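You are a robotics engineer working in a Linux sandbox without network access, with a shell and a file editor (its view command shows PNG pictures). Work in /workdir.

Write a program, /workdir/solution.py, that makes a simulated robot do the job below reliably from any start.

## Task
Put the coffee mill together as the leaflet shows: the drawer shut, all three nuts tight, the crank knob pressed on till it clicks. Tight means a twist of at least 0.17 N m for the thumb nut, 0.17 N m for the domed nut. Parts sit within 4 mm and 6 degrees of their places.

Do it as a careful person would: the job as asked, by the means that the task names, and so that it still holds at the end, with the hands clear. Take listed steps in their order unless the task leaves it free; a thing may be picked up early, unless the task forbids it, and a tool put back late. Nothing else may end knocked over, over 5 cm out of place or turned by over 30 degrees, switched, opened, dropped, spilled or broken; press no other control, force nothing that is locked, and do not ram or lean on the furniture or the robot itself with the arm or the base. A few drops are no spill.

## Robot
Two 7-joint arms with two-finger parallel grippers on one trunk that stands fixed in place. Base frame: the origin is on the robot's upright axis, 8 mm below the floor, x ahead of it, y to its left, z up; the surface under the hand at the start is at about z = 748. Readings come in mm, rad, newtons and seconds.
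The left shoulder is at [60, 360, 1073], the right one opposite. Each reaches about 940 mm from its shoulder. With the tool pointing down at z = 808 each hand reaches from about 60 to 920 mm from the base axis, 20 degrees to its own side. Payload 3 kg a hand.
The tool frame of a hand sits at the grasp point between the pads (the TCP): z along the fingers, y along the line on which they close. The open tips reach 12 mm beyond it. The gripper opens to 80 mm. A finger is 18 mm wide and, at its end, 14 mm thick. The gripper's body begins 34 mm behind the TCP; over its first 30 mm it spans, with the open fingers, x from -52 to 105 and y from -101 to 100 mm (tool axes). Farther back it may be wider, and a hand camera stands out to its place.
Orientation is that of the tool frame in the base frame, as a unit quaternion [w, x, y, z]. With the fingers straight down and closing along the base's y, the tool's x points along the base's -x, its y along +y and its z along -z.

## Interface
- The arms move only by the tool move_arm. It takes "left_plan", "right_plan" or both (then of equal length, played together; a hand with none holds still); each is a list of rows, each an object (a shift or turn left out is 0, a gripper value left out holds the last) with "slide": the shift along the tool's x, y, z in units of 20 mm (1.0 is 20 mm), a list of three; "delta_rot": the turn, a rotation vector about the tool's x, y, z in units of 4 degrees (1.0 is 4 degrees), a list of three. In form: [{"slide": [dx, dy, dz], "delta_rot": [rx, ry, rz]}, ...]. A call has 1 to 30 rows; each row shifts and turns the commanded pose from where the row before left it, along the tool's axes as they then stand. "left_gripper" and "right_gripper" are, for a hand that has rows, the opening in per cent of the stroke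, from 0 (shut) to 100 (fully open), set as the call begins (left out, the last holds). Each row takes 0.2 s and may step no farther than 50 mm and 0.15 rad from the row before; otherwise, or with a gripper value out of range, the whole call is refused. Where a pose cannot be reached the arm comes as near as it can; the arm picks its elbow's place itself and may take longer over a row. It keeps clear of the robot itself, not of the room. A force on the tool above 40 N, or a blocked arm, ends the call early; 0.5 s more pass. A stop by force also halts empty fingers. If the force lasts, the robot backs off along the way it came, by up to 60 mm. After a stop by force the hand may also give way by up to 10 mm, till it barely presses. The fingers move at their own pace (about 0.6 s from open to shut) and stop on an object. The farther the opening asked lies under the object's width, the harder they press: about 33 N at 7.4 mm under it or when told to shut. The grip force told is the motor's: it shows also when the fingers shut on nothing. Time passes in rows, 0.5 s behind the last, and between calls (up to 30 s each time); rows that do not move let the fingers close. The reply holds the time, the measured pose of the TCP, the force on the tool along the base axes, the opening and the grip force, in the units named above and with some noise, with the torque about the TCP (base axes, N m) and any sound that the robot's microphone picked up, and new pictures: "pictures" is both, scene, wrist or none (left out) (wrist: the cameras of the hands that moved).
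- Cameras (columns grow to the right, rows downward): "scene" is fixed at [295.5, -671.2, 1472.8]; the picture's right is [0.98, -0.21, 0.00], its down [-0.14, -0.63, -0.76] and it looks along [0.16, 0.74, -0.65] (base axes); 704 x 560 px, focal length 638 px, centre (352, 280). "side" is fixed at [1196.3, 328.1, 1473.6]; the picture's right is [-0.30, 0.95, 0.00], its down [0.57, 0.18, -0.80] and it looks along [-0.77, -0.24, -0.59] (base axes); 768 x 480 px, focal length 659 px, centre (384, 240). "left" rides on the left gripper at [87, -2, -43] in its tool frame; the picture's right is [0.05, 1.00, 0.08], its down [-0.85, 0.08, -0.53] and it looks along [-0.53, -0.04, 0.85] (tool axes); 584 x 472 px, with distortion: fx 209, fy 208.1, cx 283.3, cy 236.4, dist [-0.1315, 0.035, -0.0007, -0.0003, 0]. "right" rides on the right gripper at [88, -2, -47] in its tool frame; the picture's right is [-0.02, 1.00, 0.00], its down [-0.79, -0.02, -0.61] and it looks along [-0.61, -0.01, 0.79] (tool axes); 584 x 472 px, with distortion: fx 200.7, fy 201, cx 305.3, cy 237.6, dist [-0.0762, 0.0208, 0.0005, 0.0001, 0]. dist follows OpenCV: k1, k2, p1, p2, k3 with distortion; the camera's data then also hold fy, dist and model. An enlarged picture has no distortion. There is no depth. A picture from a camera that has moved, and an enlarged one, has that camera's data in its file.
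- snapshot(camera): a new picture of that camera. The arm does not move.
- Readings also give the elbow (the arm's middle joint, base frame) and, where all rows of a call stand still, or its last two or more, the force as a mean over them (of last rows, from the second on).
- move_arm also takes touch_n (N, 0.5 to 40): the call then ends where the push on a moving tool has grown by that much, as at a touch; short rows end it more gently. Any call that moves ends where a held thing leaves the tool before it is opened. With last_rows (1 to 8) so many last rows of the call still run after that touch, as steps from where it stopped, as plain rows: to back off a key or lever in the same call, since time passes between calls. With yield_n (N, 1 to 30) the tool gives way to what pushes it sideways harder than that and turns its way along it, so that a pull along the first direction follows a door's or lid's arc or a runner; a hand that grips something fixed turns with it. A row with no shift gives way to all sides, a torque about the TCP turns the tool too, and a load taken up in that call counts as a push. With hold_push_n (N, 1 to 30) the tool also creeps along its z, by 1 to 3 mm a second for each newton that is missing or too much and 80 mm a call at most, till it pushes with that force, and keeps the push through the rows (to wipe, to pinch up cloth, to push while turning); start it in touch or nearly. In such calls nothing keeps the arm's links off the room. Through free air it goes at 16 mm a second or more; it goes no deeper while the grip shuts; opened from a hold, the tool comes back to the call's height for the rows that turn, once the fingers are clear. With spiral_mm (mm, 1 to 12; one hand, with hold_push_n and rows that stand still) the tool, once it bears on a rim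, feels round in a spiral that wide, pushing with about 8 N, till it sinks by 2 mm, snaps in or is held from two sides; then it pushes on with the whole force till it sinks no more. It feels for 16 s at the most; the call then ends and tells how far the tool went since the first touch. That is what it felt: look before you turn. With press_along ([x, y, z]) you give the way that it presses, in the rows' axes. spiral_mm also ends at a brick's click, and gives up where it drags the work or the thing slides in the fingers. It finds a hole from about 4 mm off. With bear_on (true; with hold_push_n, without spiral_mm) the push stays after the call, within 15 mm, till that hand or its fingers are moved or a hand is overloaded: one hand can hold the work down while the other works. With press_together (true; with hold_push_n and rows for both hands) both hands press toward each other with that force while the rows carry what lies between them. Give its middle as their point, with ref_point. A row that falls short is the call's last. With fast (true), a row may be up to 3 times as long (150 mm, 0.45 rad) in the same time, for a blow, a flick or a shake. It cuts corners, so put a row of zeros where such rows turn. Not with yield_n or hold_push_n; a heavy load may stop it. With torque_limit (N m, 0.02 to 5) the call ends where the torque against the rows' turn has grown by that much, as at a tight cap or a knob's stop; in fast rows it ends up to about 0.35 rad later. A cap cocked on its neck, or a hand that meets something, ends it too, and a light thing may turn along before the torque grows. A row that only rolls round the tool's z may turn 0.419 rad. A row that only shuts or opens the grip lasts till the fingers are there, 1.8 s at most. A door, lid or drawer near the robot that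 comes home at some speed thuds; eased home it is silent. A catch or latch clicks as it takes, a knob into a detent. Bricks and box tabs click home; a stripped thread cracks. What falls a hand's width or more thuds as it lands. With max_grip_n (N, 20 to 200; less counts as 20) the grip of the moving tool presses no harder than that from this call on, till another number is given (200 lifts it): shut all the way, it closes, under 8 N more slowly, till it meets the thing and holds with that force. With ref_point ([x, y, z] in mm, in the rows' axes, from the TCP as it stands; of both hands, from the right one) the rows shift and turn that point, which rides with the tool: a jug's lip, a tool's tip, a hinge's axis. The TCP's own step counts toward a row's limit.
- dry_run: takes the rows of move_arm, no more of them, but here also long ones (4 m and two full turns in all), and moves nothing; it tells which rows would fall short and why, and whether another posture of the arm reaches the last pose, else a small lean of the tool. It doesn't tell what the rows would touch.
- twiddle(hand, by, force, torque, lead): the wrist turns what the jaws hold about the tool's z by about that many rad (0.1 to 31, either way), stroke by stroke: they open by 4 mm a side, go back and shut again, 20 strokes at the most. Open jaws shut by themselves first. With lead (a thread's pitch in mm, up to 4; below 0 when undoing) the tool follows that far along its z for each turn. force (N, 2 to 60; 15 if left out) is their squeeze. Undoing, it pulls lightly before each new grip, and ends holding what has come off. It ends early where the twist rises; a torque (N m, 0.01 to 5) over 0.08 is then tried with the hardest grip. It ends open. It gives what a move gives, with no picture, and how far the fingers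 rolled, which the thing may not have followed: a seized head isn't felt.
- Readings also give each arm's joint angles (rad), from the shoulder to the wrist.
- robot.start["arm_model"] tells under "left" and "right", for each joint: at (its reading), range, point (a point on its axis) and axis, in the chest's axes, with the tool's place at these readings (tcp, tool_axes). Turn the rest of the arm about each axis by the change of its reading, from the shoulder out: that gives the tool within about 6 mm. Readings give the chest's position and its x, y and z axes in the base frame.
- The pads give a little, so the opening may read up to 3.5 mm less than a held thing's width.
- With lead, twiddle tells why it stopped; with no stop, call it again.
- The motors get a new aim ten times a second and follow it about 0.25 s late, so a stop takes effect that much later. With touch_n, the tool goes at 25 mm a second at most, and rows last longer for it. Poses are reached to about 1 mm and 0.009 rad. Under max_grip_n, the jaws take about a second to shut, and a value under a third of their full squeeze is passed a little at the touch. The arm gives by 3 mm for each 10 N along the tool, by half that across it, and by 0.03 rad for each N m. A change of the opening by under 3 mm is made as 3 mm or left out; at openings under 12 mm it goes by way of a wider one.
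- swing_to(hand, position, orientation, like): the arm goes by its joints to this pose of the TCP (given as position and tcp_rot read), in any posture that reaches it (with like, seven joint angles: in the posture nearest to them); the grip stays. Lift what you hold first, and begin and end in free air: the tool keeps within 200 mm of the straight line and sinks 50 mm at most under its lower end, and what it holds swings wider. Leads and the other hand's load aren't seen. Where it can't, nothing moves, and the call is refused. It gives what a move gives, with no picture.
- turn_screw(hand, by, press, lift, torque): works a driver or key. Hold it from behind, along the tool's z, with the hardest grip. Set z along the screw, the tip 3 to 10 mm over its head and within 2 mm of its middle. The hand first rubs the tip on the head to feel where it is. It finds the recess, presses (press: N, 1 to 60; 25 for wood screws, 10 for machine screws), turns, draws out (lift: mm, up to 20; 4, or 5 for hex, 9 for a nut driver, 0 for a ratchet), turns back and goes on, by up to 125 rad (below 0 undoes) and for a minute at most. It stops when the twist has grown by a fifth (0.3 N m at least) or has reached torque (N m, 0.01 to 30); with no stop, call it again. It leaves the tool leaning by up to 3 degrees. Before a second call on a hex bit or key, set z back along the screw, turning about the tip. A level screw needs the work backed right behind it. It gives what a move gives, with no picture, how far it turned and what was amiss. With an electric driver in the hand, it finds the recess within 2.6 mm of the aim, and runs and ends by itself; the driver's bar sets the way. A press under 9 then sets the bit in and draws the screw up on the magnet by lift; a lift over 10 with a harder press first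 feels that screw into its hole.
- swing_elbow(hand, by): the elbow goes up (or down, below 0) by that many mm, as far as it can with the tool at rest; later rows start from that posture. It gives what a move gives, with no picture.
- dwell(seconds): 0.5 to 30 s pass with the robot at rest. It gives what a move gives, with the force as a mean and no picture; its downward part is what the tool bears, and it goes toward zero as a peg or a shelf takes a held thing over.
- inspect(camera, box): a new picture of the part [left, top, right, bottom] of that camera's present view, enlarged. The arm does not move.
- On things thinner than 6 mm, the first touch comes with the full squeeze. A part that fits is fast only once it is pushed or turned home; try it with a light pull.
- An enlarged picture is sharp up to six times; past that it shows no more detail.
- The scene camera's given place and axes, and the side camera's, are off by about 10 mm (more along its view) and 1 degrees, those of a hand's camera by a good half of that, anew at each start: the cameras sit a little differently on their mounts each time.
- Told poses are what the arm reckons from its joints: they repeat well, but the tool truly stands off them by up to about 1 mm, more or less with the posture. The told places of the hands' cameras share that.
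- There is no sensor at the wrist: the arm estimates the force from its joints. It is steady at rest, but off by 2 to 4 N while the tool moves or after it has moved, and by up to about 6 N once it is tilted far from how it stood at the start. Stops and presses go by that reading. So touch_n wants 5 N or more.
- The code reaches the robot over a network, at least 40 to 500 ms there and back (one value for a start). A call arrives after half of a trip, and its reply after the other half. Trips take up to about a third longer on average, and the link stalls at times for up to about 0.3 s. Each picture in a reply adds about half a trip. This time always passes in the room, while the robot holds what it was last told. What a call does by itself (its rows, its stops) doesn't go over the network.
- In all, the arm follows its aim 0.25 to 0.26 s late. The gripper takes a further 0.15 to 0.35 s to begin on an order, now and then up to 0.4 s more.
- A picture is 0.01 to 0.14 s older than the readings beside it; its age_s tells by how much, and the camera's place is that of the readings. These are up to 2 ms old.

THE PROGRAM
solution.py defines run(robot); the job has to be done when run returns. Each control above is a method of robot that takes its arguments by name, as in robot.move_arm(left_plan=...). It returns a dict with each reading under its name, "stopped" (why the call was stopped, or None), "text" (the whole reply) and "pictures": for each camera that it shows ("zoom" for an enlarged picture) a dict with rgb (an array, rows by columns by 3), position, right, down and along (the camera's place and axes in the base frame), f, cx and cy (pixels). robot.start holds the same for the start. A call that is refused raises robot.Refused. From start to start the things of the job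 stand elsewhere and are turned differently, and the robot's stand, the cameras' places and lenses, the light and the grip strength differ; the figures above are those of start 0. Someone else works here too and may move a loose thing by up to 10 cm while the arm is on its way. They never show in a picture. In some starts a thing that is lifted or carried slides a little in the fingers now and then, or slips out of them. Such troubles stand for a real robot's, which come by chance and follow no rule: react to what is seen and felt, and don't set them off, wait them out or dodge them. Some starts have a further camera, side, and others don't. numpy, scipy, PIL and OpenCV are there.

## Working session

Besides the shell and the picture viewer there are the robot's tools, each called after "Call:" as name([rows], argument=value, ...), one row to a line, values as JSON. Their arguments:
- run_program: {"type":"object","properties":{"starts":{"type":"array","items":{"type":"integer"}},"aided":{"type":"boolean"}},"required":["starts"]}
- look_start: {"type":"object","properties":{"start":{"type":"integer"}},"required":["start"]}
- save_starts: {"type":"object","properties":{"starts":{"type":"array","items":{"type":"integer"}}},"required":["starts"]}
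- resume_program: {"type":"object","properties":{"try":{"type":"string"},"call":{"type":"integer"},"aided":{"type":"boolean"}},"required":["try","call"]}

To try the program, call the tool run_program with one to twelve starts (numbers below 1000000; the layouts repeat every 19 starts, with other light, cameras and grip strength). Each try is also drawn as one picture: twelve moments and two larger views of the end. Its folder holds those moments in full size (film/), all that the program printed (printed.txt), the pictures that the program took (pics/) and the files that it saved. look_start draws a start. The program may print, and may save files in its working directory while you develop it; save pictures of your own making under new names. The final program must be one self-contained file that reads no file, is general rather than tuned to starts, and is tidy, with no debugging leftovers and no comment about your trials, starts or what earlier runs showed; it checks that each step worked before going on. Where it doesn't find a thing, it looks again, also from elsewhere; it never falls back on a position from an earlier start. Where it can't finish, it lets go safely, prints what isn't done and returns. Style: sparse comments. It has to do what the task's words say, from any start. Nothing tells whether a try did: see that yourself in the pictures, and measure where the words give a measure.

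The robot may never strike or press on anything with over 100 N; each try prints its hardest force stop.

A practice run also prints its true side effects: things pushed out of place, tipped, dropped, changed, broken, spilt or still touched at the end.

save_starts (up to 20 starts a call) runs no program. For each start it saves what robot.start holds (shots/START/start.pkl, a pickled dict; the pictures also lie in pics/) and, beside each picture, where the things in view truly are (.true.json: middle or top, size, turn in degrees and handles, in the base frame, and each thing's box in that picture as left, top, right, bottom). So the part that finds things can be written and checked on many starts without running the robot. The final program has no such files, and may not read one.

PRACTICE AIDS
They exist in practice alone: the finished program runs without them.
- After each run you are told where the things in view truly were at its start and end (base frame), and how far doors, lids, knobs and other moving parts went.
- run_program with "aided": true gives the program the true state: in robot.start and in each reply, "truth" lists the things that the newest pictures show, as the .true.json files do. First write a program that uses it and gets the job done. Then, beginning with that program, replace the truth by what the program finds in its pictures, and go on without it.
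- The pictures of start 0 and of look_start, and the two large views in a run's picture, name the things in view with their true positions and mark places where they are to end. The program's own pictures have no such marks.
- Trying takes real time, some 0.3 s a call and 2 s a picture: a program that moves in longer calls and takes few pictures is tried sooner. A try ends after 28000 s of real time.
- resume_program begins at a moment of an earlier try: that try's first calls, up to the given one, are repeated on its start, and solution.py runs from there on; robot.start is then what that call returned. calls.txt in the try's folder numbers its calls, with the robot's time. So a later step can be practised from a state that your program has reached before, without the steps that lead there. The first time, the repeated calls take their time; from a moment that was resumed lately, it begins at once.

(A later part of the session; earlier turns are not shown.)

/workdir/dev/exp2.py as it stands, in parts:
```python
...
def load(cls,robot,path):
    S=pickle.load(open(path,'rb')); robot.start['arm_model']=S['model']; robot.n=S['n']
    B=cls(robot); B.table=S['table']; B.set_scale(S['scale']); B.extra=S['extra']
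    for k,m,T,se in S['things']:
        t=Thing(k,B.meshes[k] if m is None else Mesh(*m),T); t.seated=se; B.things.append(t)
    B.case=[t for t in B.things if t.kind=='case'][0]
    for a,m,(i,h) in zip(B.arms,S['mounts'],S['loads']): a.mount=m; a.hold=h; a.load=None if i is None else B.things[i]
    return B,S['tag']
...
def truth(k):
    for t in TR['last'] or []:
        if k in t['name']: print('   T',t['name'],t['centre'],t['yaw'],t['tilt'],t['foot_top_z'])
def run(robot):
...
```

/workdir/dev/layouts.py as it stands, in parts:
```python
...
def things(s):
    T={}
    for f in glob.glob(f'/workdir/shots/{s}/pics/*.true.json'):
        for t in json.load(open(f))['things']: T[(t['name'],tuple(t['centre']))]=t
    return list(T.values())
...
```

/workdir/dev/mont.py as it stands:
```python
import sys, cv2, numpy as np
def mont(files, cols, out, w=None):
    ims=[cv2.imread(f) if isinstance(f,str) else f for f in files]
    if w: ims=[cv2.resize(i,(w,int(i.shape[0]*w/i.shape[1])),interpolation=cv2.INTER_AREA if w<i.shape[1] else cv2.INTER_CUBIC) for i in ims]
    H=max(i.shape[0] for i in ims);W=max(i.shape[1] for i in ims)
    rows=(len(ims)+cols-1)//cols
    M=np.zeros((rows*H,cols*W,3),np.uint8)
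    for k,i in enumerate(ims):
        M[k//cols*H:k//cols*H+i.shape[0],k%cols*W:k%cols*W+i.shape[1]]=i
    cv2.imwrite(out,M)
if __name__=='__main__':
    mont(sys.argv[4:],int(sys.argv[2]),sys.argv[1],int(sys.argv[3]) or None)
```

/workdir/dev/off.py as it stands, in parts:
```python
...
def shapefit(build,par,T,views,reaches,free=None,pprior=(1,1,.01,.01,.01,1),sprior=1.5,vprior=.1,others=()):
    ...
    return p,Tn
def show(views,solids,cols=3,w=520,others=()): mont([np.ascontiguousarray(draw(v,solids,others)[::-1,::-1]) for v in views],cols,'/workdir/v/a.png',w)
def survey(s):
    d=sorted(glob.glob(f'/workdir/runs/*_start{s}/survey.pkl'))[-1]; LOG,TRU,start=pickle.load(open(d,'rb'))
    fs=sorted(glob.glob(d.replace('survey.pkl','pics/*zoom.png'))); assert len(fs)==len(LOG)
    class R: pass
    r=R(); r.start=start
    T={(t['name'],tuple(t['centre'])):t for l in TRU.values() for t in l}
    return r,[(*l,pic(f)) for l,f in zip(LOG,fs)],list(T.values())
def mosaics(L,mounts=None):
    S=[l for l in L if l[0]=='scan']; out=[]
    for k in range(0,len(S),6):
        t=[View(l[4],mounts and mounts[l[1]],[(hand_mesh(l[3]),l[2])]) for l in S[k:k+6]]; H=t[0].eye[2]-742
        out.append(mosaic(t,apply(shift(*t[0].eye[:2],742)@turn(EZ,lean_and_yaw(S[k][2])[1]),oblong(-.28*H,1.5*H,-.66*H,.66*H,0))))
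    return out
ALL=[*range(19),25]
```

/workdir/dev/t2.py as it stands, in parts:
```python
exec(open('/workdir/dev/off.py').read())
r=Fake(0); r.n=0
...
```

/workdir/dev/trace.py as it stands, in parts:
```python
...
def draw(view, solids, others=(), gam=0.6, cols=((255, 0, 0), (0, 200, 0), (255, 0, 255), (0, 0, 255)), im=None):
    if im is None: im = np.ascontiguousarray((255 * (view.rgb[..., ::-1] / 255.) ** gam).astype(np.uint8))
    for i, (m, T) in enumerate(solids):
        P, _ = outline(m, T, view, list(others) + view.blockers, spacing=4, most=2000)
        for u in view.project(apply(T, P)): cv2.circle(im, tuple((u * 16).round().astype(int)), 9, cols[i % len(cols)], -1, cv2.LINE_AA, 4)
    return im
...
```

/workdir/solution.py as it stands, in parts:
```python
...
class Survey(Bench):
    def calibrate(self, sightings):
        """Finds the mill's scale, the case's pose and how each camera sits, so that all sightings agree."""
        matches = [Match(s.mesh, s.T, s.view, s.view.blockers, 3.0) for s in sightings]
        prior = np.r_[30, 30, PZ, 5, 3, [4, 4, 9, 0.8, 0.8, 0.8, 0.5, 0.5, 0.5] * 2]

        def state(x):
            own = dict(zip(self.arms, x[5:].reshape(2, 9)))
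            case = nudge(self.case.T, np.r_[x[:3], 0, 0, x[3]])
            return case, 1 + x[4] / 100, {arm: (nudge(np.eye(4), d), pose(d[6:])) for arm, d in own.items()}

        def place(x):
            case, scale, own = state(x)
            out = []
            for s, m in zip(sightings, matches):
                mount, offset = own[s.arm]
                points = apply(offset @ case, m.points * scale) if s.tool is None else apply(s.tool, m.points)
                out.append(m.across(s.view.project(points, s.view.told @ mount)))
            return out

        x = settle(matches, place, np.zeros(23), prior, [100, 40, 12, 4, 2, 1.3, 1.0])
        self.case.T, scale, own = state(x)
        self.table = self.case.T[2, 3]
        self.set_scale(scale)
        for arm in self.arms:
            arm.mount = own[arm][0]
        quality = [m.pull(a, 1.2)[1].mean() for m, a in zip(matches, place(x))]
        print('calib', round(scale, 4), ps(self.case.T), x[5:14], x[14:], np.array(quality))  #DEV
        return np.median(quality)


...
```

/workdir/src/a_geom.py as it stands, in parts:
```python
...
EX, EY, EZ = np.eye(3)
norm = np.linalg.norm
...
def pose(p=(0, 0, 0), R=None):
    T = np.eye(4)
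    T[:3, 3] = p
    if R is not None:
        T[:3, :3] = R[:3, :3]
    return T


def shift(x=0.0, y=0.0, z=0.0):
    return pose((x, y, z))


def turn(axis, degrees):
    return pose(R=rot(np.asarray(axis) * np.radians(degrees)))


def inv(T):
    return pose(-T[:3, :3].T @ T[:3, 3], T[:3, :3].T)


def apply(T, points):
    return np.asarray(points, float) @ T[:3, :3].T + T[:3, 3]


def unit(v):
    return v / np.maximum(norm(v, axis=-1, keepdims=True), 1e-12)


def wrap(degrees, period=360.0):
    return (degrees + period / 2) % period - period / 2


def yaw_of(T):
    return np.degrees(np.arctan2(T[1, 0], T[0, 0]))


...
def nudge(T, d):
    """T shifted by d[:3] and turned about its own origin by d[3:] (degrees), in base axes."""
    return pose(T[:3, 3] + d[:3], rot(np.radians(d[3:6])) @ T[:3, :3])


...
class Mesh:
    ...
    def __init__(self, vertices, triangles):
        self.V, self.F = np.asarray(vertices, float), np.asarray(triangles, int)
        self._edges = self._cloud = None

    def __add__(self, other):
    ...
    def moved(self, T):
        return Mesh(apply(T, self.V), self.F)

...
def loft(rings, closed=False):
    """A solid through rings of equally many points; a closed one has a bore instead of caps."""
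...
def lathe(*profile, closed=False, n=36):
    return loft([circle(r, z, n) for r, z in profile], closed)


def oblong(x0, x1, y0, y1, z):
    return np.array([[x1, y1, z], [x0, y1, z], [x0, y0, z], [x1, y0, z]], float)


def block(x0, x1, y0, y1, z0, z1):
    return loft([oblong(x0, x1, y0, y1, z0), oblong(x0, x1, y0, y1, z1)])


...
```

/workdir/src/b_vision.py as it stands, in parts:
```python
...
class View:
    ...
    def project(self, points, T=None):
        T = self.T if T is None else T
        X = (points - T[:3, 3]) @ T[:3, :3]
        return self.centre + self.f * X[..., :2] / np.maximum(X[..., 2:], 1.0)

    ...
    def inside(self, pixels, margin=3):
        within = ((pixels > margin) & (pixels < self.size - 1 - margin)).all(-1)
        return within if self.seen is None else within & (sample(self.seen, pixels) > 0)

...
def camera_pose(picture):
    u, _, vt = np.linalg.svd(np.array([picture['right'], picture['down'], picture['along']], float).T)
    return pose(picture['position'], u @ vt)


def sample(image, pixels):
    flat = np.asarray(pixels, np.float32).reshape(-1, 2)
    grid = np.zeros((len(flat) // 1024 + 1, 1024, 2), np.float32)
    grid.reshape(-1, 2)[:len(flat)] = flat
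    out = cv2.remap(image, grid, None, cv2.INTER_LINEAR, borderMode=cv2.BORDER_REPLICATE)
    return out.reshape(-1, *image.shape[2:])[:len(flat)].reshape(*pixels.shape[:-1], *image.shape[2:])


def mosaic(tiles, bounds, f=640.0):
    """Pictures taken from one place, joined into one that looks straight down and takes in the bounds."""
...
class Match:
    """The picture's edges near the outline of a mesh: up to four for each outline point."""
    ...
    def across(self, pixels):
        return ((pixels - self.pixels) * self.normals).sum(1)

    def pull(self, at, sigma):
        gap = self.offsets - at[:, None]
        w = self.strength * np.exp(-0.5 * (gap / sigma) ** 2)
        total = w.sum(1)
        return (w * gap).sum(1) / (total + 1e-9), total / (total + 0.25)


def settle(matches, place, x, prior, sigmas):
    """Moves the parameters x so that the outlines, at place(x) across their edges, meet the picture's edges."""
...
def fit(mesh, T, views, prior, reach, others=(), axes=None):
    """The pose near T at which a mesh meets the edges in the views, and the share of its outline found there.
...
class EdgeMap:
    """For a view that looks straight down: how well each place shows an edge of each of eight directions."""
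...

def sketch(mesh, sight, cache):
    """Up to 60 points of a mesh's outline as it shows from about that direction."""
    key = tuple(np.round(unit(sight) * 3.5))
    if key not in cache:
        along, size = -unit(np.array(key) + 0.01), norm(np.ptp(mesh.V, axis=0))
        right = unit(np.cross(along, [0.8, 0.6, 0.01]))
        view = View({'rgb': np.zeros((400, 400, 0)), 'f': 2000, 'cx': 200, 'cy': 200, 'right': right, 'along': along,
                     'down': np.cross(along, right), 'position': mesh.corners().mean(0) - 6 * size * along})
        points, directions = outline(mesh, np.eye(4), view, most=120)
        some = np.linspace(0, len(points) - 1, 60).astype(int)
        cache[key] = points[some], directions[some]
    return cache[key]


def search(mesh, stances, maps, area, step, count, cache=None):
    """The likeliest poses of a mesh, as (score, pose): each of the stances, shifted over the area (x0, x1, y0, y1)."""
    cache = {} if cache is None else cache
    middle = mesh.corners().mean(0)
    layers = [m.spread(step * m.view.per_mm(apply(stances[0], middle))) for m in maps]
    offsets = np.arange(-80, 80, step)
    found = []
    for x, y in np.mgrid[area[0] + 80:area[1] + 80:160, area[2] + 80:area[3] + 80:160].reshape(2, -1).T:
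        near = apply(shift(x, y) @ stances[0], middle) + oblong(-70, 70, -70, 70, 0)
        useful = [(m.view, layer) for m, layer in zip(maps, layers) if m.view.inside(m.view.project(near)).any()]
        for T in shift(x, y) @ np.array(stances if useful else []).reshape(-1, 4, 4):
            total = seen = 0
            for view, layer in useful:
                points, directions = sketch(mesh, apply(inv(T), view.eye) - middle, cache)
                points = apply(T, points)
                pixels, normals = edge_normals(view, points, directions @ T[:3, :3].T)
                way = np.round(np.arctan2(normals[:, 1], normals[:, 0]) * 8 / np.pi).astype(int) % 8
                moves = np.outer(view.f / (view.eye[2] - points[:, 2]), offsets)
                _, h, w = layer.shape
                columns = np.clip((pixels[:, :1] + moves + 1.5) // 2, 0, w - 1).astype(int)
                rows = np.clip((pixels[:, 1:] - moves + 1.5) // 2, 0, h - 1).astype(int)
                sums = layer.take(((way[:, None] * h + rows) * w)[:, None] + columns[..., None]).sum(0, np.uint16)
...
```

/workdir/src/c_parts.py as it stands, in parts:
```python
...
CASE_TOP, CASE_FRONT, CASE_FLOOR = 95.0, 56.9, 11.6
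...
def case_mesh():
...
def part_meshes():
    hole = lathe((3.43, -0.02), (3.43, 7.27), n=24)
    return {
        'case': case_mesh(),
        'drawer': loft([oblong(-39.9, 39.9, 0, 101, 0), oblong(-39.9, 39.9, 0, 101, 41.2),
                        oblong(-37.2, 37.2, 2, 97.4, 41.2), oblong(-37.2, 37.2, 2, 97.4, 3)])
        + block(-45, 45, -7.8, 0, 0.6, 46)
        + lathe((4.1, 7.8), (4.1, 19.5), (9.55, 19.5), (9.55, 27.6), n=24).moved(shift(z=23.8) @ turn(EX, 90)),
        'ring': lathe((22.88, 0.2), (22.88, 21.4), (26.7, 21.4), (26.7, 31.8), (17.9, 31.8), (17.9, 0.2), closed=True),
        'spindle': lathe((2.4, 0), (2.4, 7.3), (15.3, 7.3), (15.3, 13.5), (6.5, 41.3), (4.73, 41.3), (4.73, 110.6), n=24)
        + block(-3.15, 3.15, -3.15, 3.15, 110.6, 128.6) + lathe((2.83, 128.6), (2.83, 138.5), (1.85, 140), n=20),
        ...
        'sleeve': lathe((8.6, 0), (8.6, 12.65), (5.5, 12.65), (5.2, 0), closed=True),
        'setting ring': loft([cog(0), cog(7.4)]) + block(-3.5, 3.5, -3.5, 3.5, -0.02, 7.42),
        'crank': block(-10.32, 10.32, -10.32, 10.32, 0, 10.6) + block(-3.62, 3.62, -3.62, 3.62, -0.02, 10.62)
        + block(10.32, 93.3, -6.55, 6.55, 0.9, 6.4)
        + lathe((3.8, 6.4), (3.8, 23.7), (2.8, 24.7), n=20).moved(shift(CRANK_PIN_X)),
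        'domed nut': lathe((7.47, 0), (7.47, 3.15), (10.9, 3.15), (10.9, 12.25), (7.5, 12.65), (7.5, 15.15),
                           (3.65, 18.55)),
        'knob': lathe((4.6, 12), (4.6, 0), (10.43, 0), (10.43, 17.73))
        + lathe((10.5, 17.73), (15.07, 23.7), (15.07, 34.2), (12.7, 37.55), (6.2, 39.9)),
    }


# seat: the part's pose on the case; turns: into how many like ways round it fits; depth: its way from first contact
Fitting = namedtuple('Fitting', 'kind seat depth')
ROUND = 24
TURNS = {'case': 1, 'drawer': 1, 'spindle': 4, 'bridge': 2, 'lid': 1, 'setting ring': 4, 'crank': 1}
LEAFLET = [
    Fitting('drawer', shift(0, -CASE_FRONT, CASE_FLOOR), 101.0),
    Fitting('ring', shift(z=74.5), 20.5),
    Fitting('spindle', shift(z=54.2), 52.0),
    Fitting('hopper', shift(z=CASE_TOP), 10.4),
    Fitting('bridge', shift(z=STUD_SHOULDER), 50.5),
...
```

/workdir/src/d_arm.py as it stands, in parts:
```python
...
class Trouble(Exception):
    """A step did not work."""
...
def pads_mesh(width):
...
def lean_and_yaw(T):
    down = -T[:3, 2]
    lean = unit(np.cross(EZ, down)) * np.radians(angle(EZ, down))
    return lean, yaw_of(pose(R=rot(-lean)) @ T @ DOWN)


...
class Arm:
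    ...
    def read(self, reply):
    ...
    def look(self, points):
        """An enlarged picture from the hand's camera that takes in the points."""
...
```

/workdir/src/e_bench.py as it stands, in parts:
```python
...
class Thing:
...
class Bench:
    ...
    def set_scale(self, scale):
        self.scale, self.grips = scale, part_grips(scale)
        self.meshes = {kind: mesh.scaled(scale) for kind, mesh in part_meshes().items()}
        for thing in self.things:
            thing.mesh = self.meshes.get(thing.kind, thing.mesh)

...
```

```bash
cd /workdir && cat > src/e_survey.py <<'E'


# ---------------------------------------------------------------- finding things

GOOD_FIT = 0.45
WORKSPACE = (240, 960, -560, 720)

# T: the pose at which the mesh meets this one view; pads: whether it is the mesh of the hand's own pads
Sighting = namedtuple('Sighting', 'arm view mesh T pads')


def around(point, reach):
    return point[0] - reach, point[0] + reach, point[1] - reach, point[1] + reach


class Survey(Bench):
    def scan(self, arm):
        """Six enlarged pictures that cover the table under and before the hand."""
        eye = (arm.T @ arm.camera)[:3, 3]
        ground = shift(*eye[:2], self.table) @ turn(EZ, lean_and_yaw(arm.T)[1])
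        return arm, [arm.look(apply(ground, oblong(*ahead, *aside, 0) * (eye[2] - self.table)))
                     for ahead in ((-0.22, 0.26), (0.2, 0.76), (0.7, 1.5)) for aside in ((-0.56, 0.03), (-0.03, 0.56))]

    def edge_map(self, arm, tiles):
        tiles = [arm.view(*tile.source) for tile in tiles]
        ground = shift(*tiles[0].eye[:2], self.table) @ turn(EZ, lean_and_yaw(tiles[0].source[1])[1])
        return EdgeMap(mosaic(tiles, apply(ground, oblong(-0.28, 1.5, -0.66, 0.66, 0) * (tiles[0].eye[2] - self.table))))

    def spot_case(self, maps):
        mesh, best = self.meshes['case'], (GOOD_FIT, None)
        stances = [shift(z=self.table) @ turn(EZ, yaw) for yaw in np.arange(0, 180, 4.5)]
        for edges in maps:
            for score, T in search(mesh, stances, [edges], WORKSPACE, 5, 2):
                quality = fit(mesh, T, [edges.view], [5, 5, 15, 1, 1, 3], 6)[1]
                print('   case?', round(score, 2), round(quality, 2), T[:2, 3])  #DEV
                best = (quality, T) if quality > best[0] else best
        return best[1]

    def sight_case(self, arm, view):
        mesh, T = self.meshes['case'], self.case.T
        edges = EdgeMap(mosaic([view], apply(T, oblong(-200, 200, -200, 200, 0)), 450))
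        T = search(mesh, [pose((0, 0, self.table + z), T) for z in (-12, 0, 12)], [edges], around(T[:3, 3], 80), 3, 1)[0][1]
        return Sighting(arm, view, mesh, fit(mesh, T, [view], [5, 5, 10, 0.5, 0.5, 3], 4)[0], False)

    def sight_pads(self, arm, view):
        mesh, (_, tool) = pads_mesh(view.source[2]), view.blockers.pop()
        fits = [fit(mesh, tool @ shift(z=z), [view], [1, 1, 2, 0, 0, 0.5], 2, axes=tool) for z in range(-15, 16, 3)]
        return Sighting(arm, view, mesh, max(fits, key=lambda f: f[1])[0], True)

    def calibrate(self, sightings):
        """Finds the mill's scale, the case's pose and what each arm's told poses are off by, so that all sightings agree."""
        matches = [Match(s.mesh, s.T, s.view, s.view.blockers, 3.0) for s in sightings]
        eyes = [camera_pose(s.view.source[0]) for s in sightings]
        prior = np.r_[30, 30, 30, 5, 3, [4, 4, 9, 0.8, 0.8, 0.8, 0.5, 0.5, 0.6, 0.5, 0.5] * 2]

        def state(x):
            errors = {arm: (pose(d[6:9]), shift(*d[9:]), nudge(np.eye(4), d)) for arm, d in zip(self.arms, x[5:].reshape(2, -1))}
            return nudge(self.case.T, np.r_[x[:3], 0, 0, x[3]]), 1 + x[4] / 100, errors

        def place(x):
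            case, growth, errors = state(x)
            out = []
            for s, match, eye in zip(sightings, matches, eyes):
                drift, offset, mount = errors[s.arm]
                points = apply(drift @ s.view.source[1] @ offset, match.points) if s.pads else apply(case, match.points * growth)
                out.append(match.across(s.view.project(points, drift @ eye @ mount)))
            return out

        x = settle(matches, place, np.zeros(len(prior)), prior, [200, 60, 15, 4, 2, 1.3, 1.0])
        quality = [match.pull(at, 1.2)[1].mean() for match, at in zip(matches, place(x))]
        print('calib', x[4], x[5:16], x[16:], np.array(quality))  #DEV
        if min(quality) < 0.35:
            raise Trouble('the views of the case do not agree')
        self.case.T, growth, errors = state(x)
        self.table = self.case.T[2, 3]
        self.set_scale(self.scale * growth)
        for arm in self.arms:
            arm.drift, arm.offset, arm.mount = errors[arm]

    def find_front(self, views):
        """Turns the case's model the way round in which its drawer opening shows."""
        def evidence(T):
            total = 0.0
            for view in views:
                match = Match(self.case.mesh, T, view, view.blockers, 2.0)
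                x, y, z = (match.points / self.scale).T
                found = match.pull(np.zeros(len(x)), 1.0)[1]
                total += (found[(np.abs(x) < 42) & (np.abs(y + CASE_FRONT) < 1) & (z > 13) & (z < 80)] - 0.35).sum()
            return total

        print('front', [round(evidence(T)) for T in (self.case.T, self.case.T @ turn(EZ, 180))])  #DEV
        self.case.T = max((self.case.T, self.case.T @ turn(EZ, 180)), key=evidence)
E
python3 - <<'E'
s=open('/workdir/src/b_vision.py').read()
s=s.replace("def sketch(mesh, sight, cache):","def sketch(mesh, sight):").replace("    if key not in cache:\n","    if key not in mesh.sketches:\n").replace("        cache[key] = points","        mesh.sketches[key] = points").replace("    return cache[key]","    return mesh.sketches[key]")
s=s.replace("step, count, cache=None):","step, count):").replace("    cache = {} if cache is None else cache\n","").replace("- middle, cache)","- middle)")
open('/workdir/src/b_vision.py','w').write(s)
s=open('/workdir/src/a_geom.py').read()
s=s.replace("        self._edges = self._cloud = None\n","        self.sketches, self._edges, self._cloud = {}, None, None\n")
open('/workdir/src/a_geom.py','w').write(s)
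s=open('/workdir/dev/off.py').read()
a=s.index('def mosaics'); b=s.index('ALL=')
s=s[:a]+s[b:]+'''
KIND={'mill case':'case','grounds drawer':'drawer','burr ring':'ring','burr spindle':'spindle','bean hopper':'hopper','bridge bar':'bridge','half lid':'lid','spacer sleeve':'sleeve','crank arm':'crank','crank knob':'knob','parts rest':'rest','spindle holder':'holder'}
def truths(s,TRU):
    import layouts
    out=[]
    for t in TRU+sum((layouts.things(k) for k in (s,s%19,s%19+19)),[]):
        k='leaflet' if 'leaf' in t['name'] else KIND.get(t['name'],t['name'])
        if not any(o['kind']==k and norm(np.subtract(o['centre'],t['centre'])[:2])<12 for o in out): out.append({**t,'kind':k})
    return out
def staged(s,cls=None,cal=True):
    r,L,TRU=survey(s); B=(cls or Survey)(r); AR={a.side:a for a in B.arms}
    if cal:
        T,sc,E=pickle.load(open(f'/workdir/dev/cal_{s}.pkl','rb')); B.set_scale(sc); B.case=Thing('case',B.meshes['case'],T); B.things=[B.case]; B.table=T[2,3]
        for a,e in zip(B.arms,E): a.drift,a.offset,a.mount=e
    V=[(l[0],AR[l[1]],AR[l[1]].view(l[4],l[2],l[3])) for l in L]; S=[v for v in V if v[0]=='scan']
    return B,V,[(S[k][1],[v[2] for v in S[k:k+6]]) for k in range(0,len(S),6)],truths(s,TRU)
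'''
open('/workdir/dev/off.py','w').write(s)
E
cat > dev/t.py <<'E'
exec(open('/workdir/dev/off.py').read())
for s in ALL[int(sys.argv[1])::2]:
    B,V,scans,TRU=staged(s,cal=False); t0=time.time()
    c=[t for t in TRU if t['kind']=='case'][0]
    B.case=Thing('case',B.meshes['case'],B.spot_case([B.edge_map(*x) for x in scans[:3]])); B.things=[B.case]; t1=time.time()
    S=[B.sight_case(a,v) for k,a,v in V if k=='case']; B.calibrate(S); t2=time.time()
    S+=[B.sight_pads(a,a.view(*v.source)) for k,a,v in V if k[:3]=='pad']; B.calibrate(S); t3=time.time()
    B.find_front([a.view(*v.source) for k,a,v in V if k=='case']+[B.edge_map(*x).view for x in scans])
    print('==',s,B.case.T[:3,3]-[*c['centre'][:2],c['foot_top_z'][0]],round(wrap(yaw_of(B.case.T)-c['yaw']),1),round(B.scale,4),np.diff([t0,t1,t2,t3,time.time()]),len(TRU))
    pickle.dump((B.case.T,B.scale,[(a.drift,a.offset,a.mount) for a in B.arms]),open(f'/workdir/dev/cal_{s}.pkl','wb'))
E
cp dev/t.py dev/t_cal.py
cat > dev/par.sh <<'E'
#!/bin/bash
export OMP_NUM_THREADS=1 OPENBLAS_NUM_THREADS=1
python3 $1 0 ${@:2} > /workdir/v/o0.txt 2>&1 & python3 $1 1 ${@:2} > /workdir/v/o1.txt 2>&1; wait; cat /workdir/v/o0.txt /workdir/v/o1.txt
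E
chmod +x dev/par.sh; dev/par.sh dev/t.py | grep -v "^calib\|case?" | paste - - | cut -c1-200; grep "case?" v/o0.txt | awk '{print $3}' | sort | uniq -c | tr '\n' ' '; grep calib v/o0.txt | head -4
```

```text
front [0, 11]	== 0 [-0.3   0.18  0.64] -0.5 0.9969 [1.18 0.64 2.05 1.16] 17
front [-2, -3]	== 2 [-0.23  0.18  0.69] -0.5 1.0797 [1.18 0.75 1.93 0.83] 18
front [12, 1]	== 4 [ 0.24 -0.56  0.07] -0.1 1.0864 [1.03 0.62 1.74 0.84] 18
front [0, -4]	== 6 [ 0.99 -0.25 -1.08] 0.3 1.0898 [1.05 0.73 1.74 0.91] 18
front [0, 13]	== 8 [ 0.42  0.51 -0.49] 180.0 1.0299 [0.98 0.59 1.77 0.96] 17
front [0, 38]	== 10 [0.31 1.1  0.28] -0.0 0.9541 [1.06 0.59 1.88 0.83] 16
front [0, 24]	== 12 [-0.44  0.03 -0.36] 0.3 1.0119 [1.11 0.64 2.41 1.  ] 18
front [0, 2]	== 14 [ 0.3  -0.01  0.51] 180.0 1.0788 [1.17 0.85 2.11 1.02] 18
Traceback (most recent call last):	  File "/workdir/dev/t.py", line 6, in <module>
  File "/workdir/src/e_survey.py", line 73, in calibrate	    raise Trouble('the views of the case do not agree')
Trouble: the views of the case do not agree	front [0, 10]
== 1 [ 0.47 -0.21  0.28] 0.1 0.9397 [1.18 0.61 1.92 1.18] 17	Traceback (most recent call last):
  File "/workdir/dev/t.py", line 7, in <module>	    S+=[B.sight_pads(a,a.view(*v.source)) for k,a,v in V if k[:3]=='pad']; B.calibrate(S); t3=time.time()
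                                                                           ~~~~~~~~~~~^^^	  File "/workdir/src/e_survey.py", line 73, in calibrate
    raise Trouble('the views of the case do not agree')	Trouble: the views of the case do not agree
      1 0.2       1 0.22       2 0.23       3 0.25       1 0.27       3 0.28       3 0.29       5 0.3       1 0.31       1 0.33       2 0.35       2 0.36       2 0.37       2 0.4       1 0.41       2 0.44       4 0.45       1 0.47       1 0.48       2 0.49       1 0.56       2 0.61       1 0.62       5 0.63       2 0.64       2 0.65       1 0.66 calib -0.21232120957971495 [-0.32  0.47 -7.2  -0.29  0.34  0.25 -0.11 -0.07  0.03  0.    0.  ] [-1.31 -3.14 -3.91 -0.63 -0.12 -0.07  0.11  0.07 -0.03  0.    0.  ] [0.76 0.76 0.75 0.77 0.77 0.75 0.77 0.76]
calib -0.10052715287074254 [ 0.17  0.19 -7.12 -0.3   0.22  0.33 -0.1  -0.07  0.05 -0.11  0.22] [-0.96 -3.41 -3.77 -0.64 -0.21 -0.08  0.1   0.07 -0.05  0.07  0.38] [0.76 0.76 0.75 0.76 0.76 0.75 0.77 0.76 0.59 0.59 0.6  0.63 0.61 0.65]
calib 3.8974163499397854 [-5.95 -0.67  9.7  -0.12 -0.03 -0.11 -0.   -0.08 -0.05  0.    0.  ] [-0.76  6.39  5.36 -0.15  0.27 -0.01  0.    0.08  0.05  0.    0.  ] [0.76 0.76 0.76 0.76 0.71 0.68 0.73 0.71]
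calib 3.9174889824228294 [-5.55 -0.78  9.79 -0.13 -0.11 -0.15  0.01 -0.06 -0.35  0.24  0.16] [-1.08  5.99  5.96 -0.14  0.33 -0.   -0.01  0.06  0.35 -0.33  0.35] [0.76 0.76 0.76 0.75 0.71 0.68 0.73 0.7  0.63 0.57 0.63 0.61 0.62 0.64]
```

```bash
cd /workdir && grep -h calib v/o0.txt | tail -1; grep -h calib v/o1.txt | tail -1; python3 - <<'E'
s=open('/workdir/src/e_survey.py').read()
s=s.replace("mesh, best = self.meshes['case'], (GOOD_FIT, None)","mesh, best = case_mesh(), (GOOD_FIT, None)").replace("mesh, T = self.meshes['case'], self.case.T","mesh, T = case_mesh(), self.case.T").replace("growth","scale").replace("self.set_scale(self.scale * scale)","self.set_scale(scale)")
open('/workdir/src/e_survey.py','w').write(s)
exec(open('/workdir/dev/off.py').read())
ims=[]
for s in ALL:
    B,V,scans,TRU=staged(s,cal=False); c=[t for t in TRU if t['kind']=='case'][0]; sc=(c['foot_top_z'][1]-c['foot_top_z'][0])/162
    row=[]
    for a in (0,180):
        T=shift(*c['centre'][:2],c['foot_top_z'][0])@turn(EZ,c['yaw']+a)
        vs=[v for k,_,v in V if k=='scan' and v.inside(v.project(apply(T,[0,-57,50])),15)]
        v=max(vs,key=lambda v:-unit(apply(inv(T),v.eye)-[0,-57,50])[1])
        x,z=np.meshgrid(np.arange(-75,75,1.),np.arange(105,-5,-1.)); P=np.stack([x,0*x-57,z],-1)*sc
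        im=(255*(sample(v.rgb,v.project(apply(T,P)))[...,::-1]/255)**.5).astype(np.uint8); im=np.ascontiguousarray(im)
        cv2.putText(im,f"{s} {a} {-unit(apply(inv(T),v.eye)-[0,-57,50])[1]:.2f}",(2,12),0,.45,(0,255,255)); ims.append(im)
mont(ims,10,'/workdir/v/a.png')
E
```

```text
  File "/workdir/src/e_survey.py", line 73, in calibrate
  File "/workdir/src/e_survey.py", line 73, in calibrate
```

View /workdir/v/a.png

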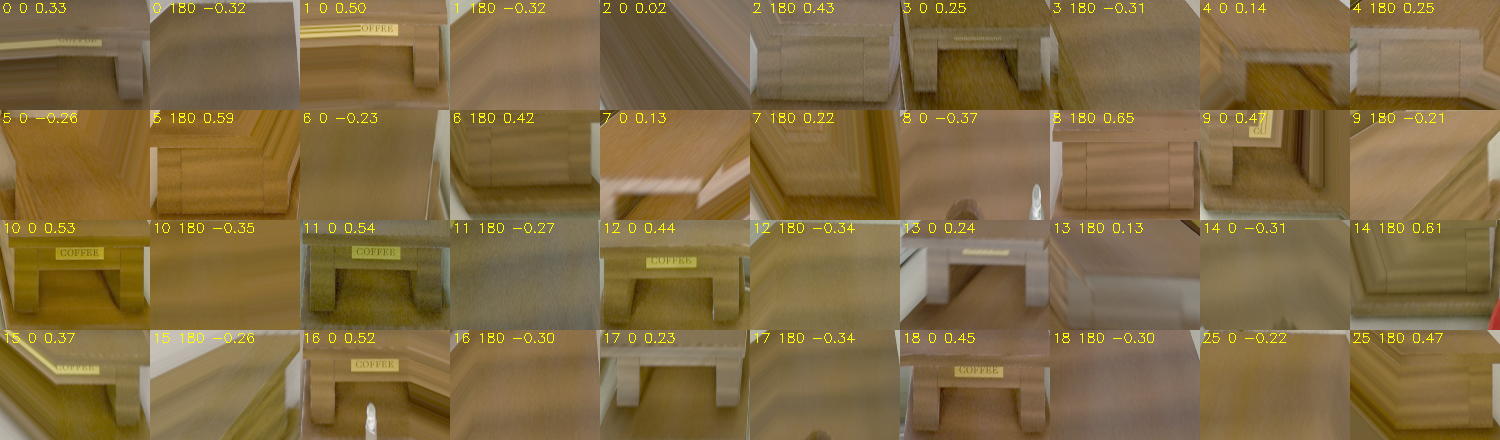

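```bash
cd /workdir && grep -h "^calib" v/o0.txt | tail -1; grep -h "^calib" v/o1.txt | tail -1;  grep -h "case?" v/o0.txt | tail -6
```

```text
calib 1.0976309720060802 [-5.48 -0.57 -7.7  -0.36  0.7  -0.48  0.19 -0.37  0.03  0.    0.  ] [-2.22 -0.97  3.56 -0.4   0.95 -0.42 -0.19  0.37 -0.03  0.    0.  ] [0.31 0.73 0.43 0.62 0.7  0.33 0.55 0.29]
calib -0.7203718567414248 [ 4.69  0.16 -1.22 -0.07 -0.4   0.21 -0.06  0.58 -0.24 -0.27  0.48] [ 4.69 -1.05 13.89  0.03 -0.2   0.23  0.06 -0.58  0.25  0.03 -0.13] [0.77 0.75 0.76 0.77 0.7  0.68 0.71 0.71 0.65 0.59 0.64 0.62 0.62 0.09]
   case? 0.58 0.48 [820.  65.]
   case? 0.58 0.3 [830.  50.]
   case? 0.8 0.61 [615. 185.]
   case? 0.71 0.62 [610. 185.]
   case? 0.61 0.3 [760. 330.]
   case? 0.61 0.29 [765. 325.]
```

```bash
cd /workdir && python3 - <<'E'
s=open('/workdir/src/e_survey.py').read()
s=s.replace("""                quality = fit(mesh, T, [edges.view], [5, 5, 15, 1, 1, 3], 6)[1]
""","""                T, quality = fit(mesh, T, [edges.view], [5, 5, 15, 1, 1, 3], 6)
""").replace("""                best = (quality, T) if quality > best[0] else best
""","""                if min(quality, score) > GOOD_FIT and quality + score > best[0]:
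                    best = quality + score, shift(*T[:2, 3], self.table) @ turn(EZ, yaw_of(T))
""").replace("(GOOD_FIT, None)","(0.0, None)")
s=s.replace("""        if min(quality) < 0.35:
""","""        if sorted(quality)[1] < GOOD_FIT:
""")
s=s[:s.index("    def find_front")]
open('/workdir/src/e_survey.py','w').write(s)
s=open('/workdir/dev/t_cal.py').read()
a=s.index("    B.find_front"); b=s.index("    print('=='")
s=s[:a]+"    if abs(wrap(yaw_of(B.case.T)-c['yaw']))>90: B.case.T=B.case.T@turn(EZ,180)\n"+s[b:]
open('/workdir/dev/t_cal.py','w').write(s)
E
dev/par.sh dev/t_cal.py | grep -v "^calib\|case?" | cut -c1-50 | paste - - -; cat > dev/t2.py <<'E'
exec(open('/workdir/dev/off.py').read())
for s in ALL:
    r,L,TRU=survey(s)
    print(s,[(t['kind'],t['size'],t['tilt'],t['foot_top_z']) if t['kind']!='leaflet' else (t['centre'],t['size'],t['yaw']) for t in truths(s,TRU) if t['kind'] in('leaflet','holder','rest')])
ims=[]
for s in (6,9):
    B,V,scans,TRU=staged(s)
    ims+=[np.ascontiguousarray((255*(B.edge_map(*x).view.rgb[...,::-1]/255)**.6).astype(np.uint8)) for x in scans[:3]]
mont(ims,3,'/workdir/v/a.png',600)
E
python3 dev/t2.py | sed 's/\.0//g'
```

```text
== 0 [-0.31  0.18  0.62] -0.5 0.999 [1.37 0.7  2.1	== 2 [-0.23  0.19  0.68] -0.5 1.0392 [1.4  0.87 2.	== 4 [ 0.25 -0.56  0.06] -0.1 1.0428 [1.35 0.82 2.
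== 6 [ 0.99 -0.25 -1.09] 0.3 1.0443 [1.3  0.93 2.1	== 8 [ 0.42  0.51 -0.49] -0.0 1.014 [1.33 0.75 2.2	== 10 [0.31 1.09 0.26] -0.0 0.9771 [1.29 0.71 2.22
== 12 [-0.44  0.03 -0.32] 0.3 1.0049 [1.43 0.81 2.	== 14 [ 0.3  -0.01  0.5 ] -0.0 1.0392 [1.36 0.96 2	== 16 [-0.67 -1.41  0.43] 0.0 1.0071 [1.23 0.84 2.
== 18 [ 0.72 -0.01  0.19] -0.2 0.9822 [1.36 0.75 2	== 1 [ 0.47 -0.22  0.29] 0.1 0.9694 [1.31 0.67 2.0	== 3 [-0.33 -0.17 -0.02] -0.2 0.9927 [1.31 0.75 2.
== 5 [-0.66 -0.49 -0.55] -0.2 1.0444 [1.32 0.88 2.	== 7 [ 0.08  0.43 -0.84] 0.0 0.9959 [1.33 0.81 2.0	== 9 [-0.39  0.65 -0.88] -0.3 1.0226 [1.33 0.98 2.
== 11 [-0.78 -0.82 -0.6 ] -0.3 1.0426 [1.44 0.91 2	== 13 [ 0.28 -0.25  0.27] -0.3 0.9887 [1.41 0.77 2	== 15 [0.02 0.14 0.05] 0.2 0.9724 [1.42 0.88 2.31 
== 17 [ 0.02 -0.04  0.37] 0.4 1.0336 [1.41 0.86 1.	== 25 [-0.49  0.12 -0.15] 0.2 1.0411 [1.32 0.9  2.	
0 [('holder', [57, 57, 23], 0, [748, 771]), ('rest', [131, 92, 13], 0, [748, 761])]
1 [('holder', [55, 55, 22], 0, [743, 765]), ('rest', [138, 93, 14], 0, [743, 757])]
2 [('holder', [59, 59, 24], 0, [733, 757]), ([820, 293, 876], [453, 208, 286], -80), ('rest', [139, 95, 14], 0, [733, 747])]
3 [('holder', [57, 57, 23], 0, [733, 756]), ('rest', [132, 93, 13], 0, [733, 746])]
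4 [('holder', [60, 60, 24], 0, [749, 773]), ([867, 321, 881], [417, 191, 263], -87), ('rest', [138, 95, 14], 0, [749, 763])]
5 [('holder', [60, 60, 24], 0, [735, 759]), ('rest', [135, 93, 13], 0, [735, 748])]
6 [('holder', [60, 60, 24], 180, [733, 757]), ([902, 266, 873], [442, 203, 279], -77), ('rest', [138, 98, 14], 0, [733, 747])]
7 [('rest', [135, 97, 13], 0, [736, 749]), ('holder', [57, 57, 23], 0, [736, 759]), ([864, -4, 863], [404, 185, 255], -97)]
8 [('holder', [58, 58, 23], 0, [732, 755]), ([901, 222, 856], [391, 179, 247], -82)]
9 [('rest', [135, 100, 13], 0, [750, 763]), ([902, 25, 892], [451, 207, 285], -98)]
10 [('rest', [132, 94, 13], 0, [739, 752])]
11 [('holder', [60, 60, 24], 0, [738, 762]), ('rest', [134, 92, 13], 0, [738, 751])]
12 [('holder', [58, 58, 23], 180, [750, 773]), ([844, 249, 881], [416, 191, 263], -88), ('rest', [135, 99, 13], 0, [750, 763])]
13 [([908, 442, 883], [447, 205, 282], -82), ('rest', [138, 99, 13], 0, [742, 756])]
14 [('holder', [60, 60, 24], 180, [733, 757]), ([903, 173, 859], [398, 182, 251], -83), ('rest', [130, 94, 13], 0, [733, 746])]
15 [('holder', [56, 56, 22], 0, [739, 761]), ('rest', [130, 94, 13], 0, [739, 752])]
16 [('holder', [58, 58, 23], 180, [735, 758]), ([830, 224, 873], [436, 200, 275], -78), ('rest', [139, 94, 14], 0, [735, 749])]
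17 [('holder', [59, 59, 24], 180, [748, 772]), ('rest', [134, 93, 13], 0, [748, 762])]
18 [('holder', [56, 56, 22], 0, [744, 766]), ('rest', [131, 93, 14], 0, [744, 757])]
25 [('holder', [60, 60, 24], 180, [733, 757]), ([902, 266, 873], [442, 203, 279], -77), ('rest', [138, 98, 14], 0, [733, 747])]
```

View /workdir/v/a.png

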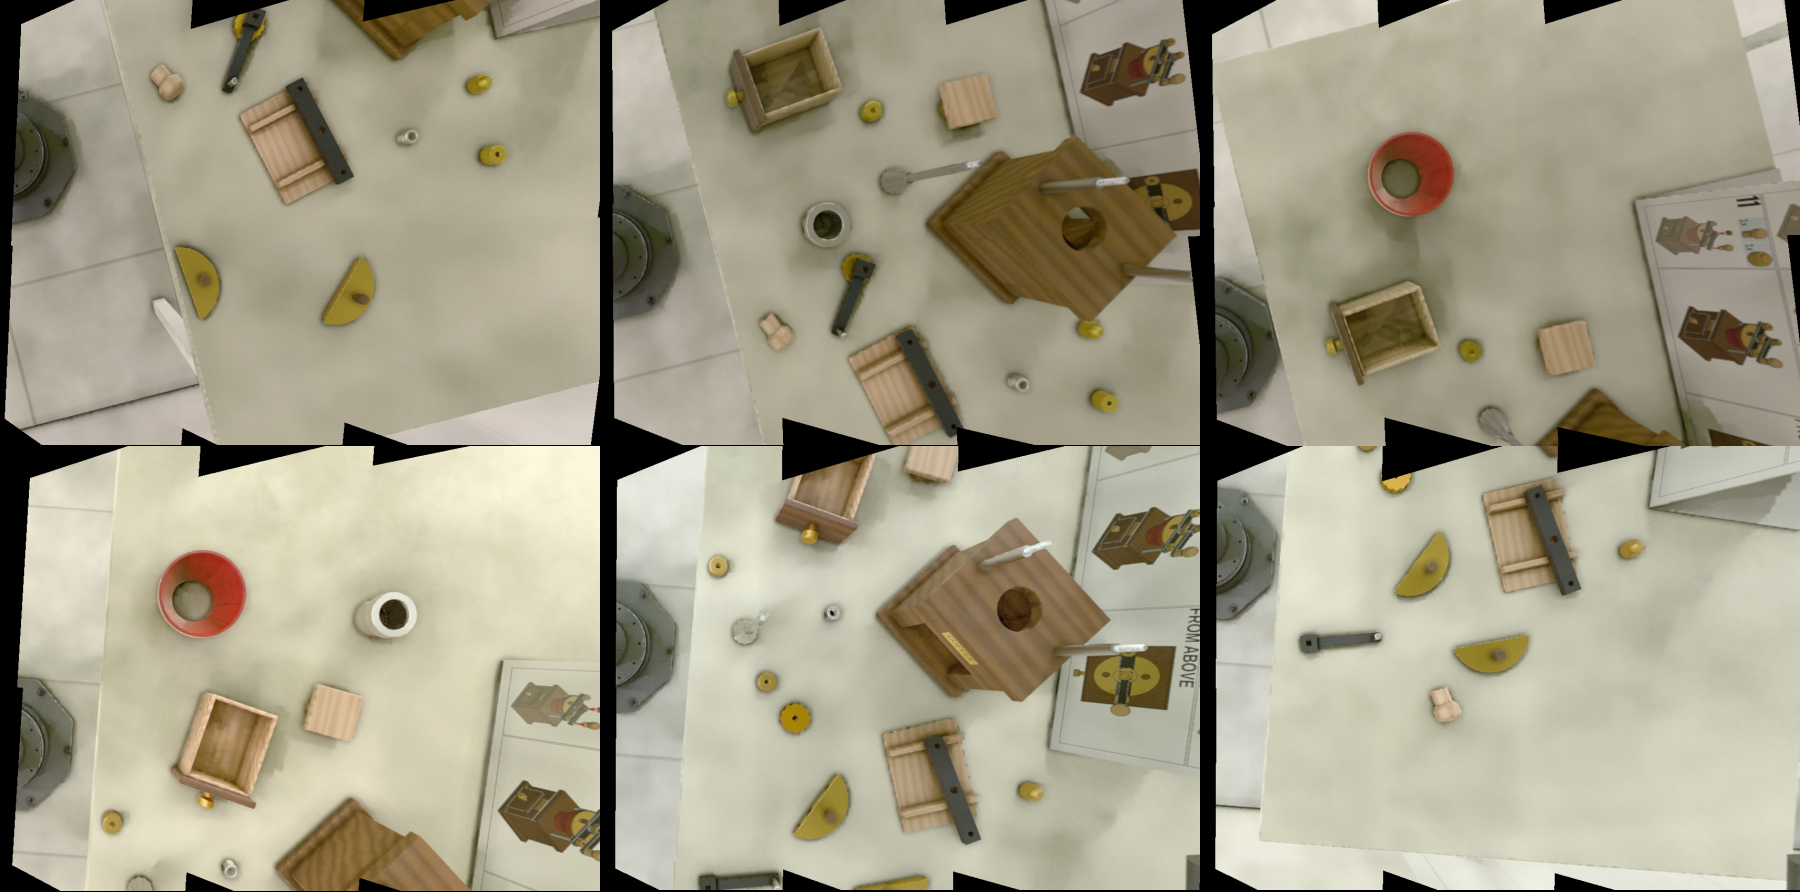

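```bash
cd /workdir && python3 - <<'E'
s=open('/workdir/src/c_parts.py').read()
s=s.replace("""        + lathe((10.5, 17.73), (15.07, 23.7), (15.07, 34.2), (12.7, 37.55), (6.2, 39.9)),
    }
""","""        + lathe((10.5, 17.73), (15.07, 23.7), (15.07, 34.2), (12.7, 37.55), (6.2, 39.9)),
        'rest': block(-67.5, 67.5, -47.5, 47.5, 0, 4) + rail.moved(shift(42)) + rail.moved(shift(-42)),
        'holder': block(-28.6, 28.6, -28.6, 28.6, 0, 5) + lathe((22, 5), (22, 23), (16.5, 23), (16.5, 12)),
    }


def leaflet_meshes(width):
    \"\"\"The lower rim of the leaning leaflet, by which it is found, and the room that it takes up.\"\"\"
    a = width / 2
    rim = block(-a, a, 0, 2, 0, 1) + block(-a, 2 - a, 2, 130, 0, 1) + block(a - 2, a, 2, 130, 0, 1)
    return rim.moved(turn(EX, 54)), loft([oblong(-a - 8, a + 8, -4, 0.93 * a, 0),
                                          oblong(-a - 8, a + 8, 0.93 * a - 4, 0.93 * a, 1.3 * a)])
""").replace("""    hole = lathe((3.43, -0.02), (3.43, 7.27), n=24)
""","""    hole, rail = lathe((3.43, -0.02), (3.43, 7.27), n=24), block(-5, 5, -43, 43, 4, 13.3)
""").replace("'setting ring': 4, 'crank': 1}","'setting ring': 4, 'crank': 1,\n         'rest': 2, 'holder': 4}")
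open('/workdir/src/c_parts.py','w').write(s)
E
cat > dev/t2.py <<'E'
exec(open('/workdir/dev/off.py').read())
ims=[]
for s in (0,1,7):
    B,V,scans,TRU=staged(s)
    for k in('rest','holder'):
        t=[t for t in TRU if t['kind']==k][0]; T=shift(*t['centre'][:2],B.table)@turn(EZ,t['yaw'])
        vs=[B.edge_map(*x).view for x in scans]; vs=[v for v in vs if v.inside(v.project(T[:3,3]),10)]
        if k=='rest':
            build=lambda a,b,h,x,w,l,H: block(-a,a,-b,b,0,h)+block(x-w,x+w,-l,l,h,H)+block(-x-w,-x+w,-l,l,h,H); par=dict(a=t['size'][0]/2,b=t['size'][1]/2,h=4,x=42,w=5,l=43,H=13.3)
        else:
            build=lambda a,h,r,H,q,z: block(-a,a,-a,a,0,h)+lathe((r,h),(r,H),(q,H),(q,z)); par=dict(a=28.6,h=5,r=22,H=23,q=16.5,z=12)
        p,T=shapefit(build,par,T,vs,[8,5,3,3],sprior=3,others=[B.case.solid])
        v=vs[0]; u=v.project(T[:3,3]).astype(int); im=np.pad(draw(v,[(build(**p),T)]),((150,150),(150,150),(0,0))); ims.append(im[u[1]+20:u[1]+280,u[0]+20:u[0]+280])
mont(ims,6,'/workdir/v/a.png',300)
E
python3 dev/t2.py
```

```text
Traceback (most recent call last):
  File "/workdir/dev/t2.py", line 7, in <module>
    vs=[B.edge_map(*x).view for x in scans]; vs=[v for v in vs if v.inside(v.project(T[:3,3]),10)]
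                                                                  ~~~~~~~~^^^^^^^^^^^^^^^^^^^^^^^
  File "/workdir/src/b_vision.py", line 35, in inside
    return within if self.seen is None else within & (sample(self.seen, pixels) > 0)
                                                      ~~~~~~^^^^^^^^^^^^^^^^^^^
  File "/workdir/src/b_vision.py", line 64, in sample
    return out.reshape(-1, *image.shape[2:])[:len(flat)].reshape(*pixels.shape[:-1], *image.shape[2:])
           ~~~~~~~~~~~~~~~~~~~~~~~~~~~~~~~~~~~~~~~~~~~~~~~~~~~~~^^^^^^^^^^^^^^^^^^^^^^^^^^^^^^^^^^^^^^
TypeError: reshape() takes exactly 1 argument (0 given)
```

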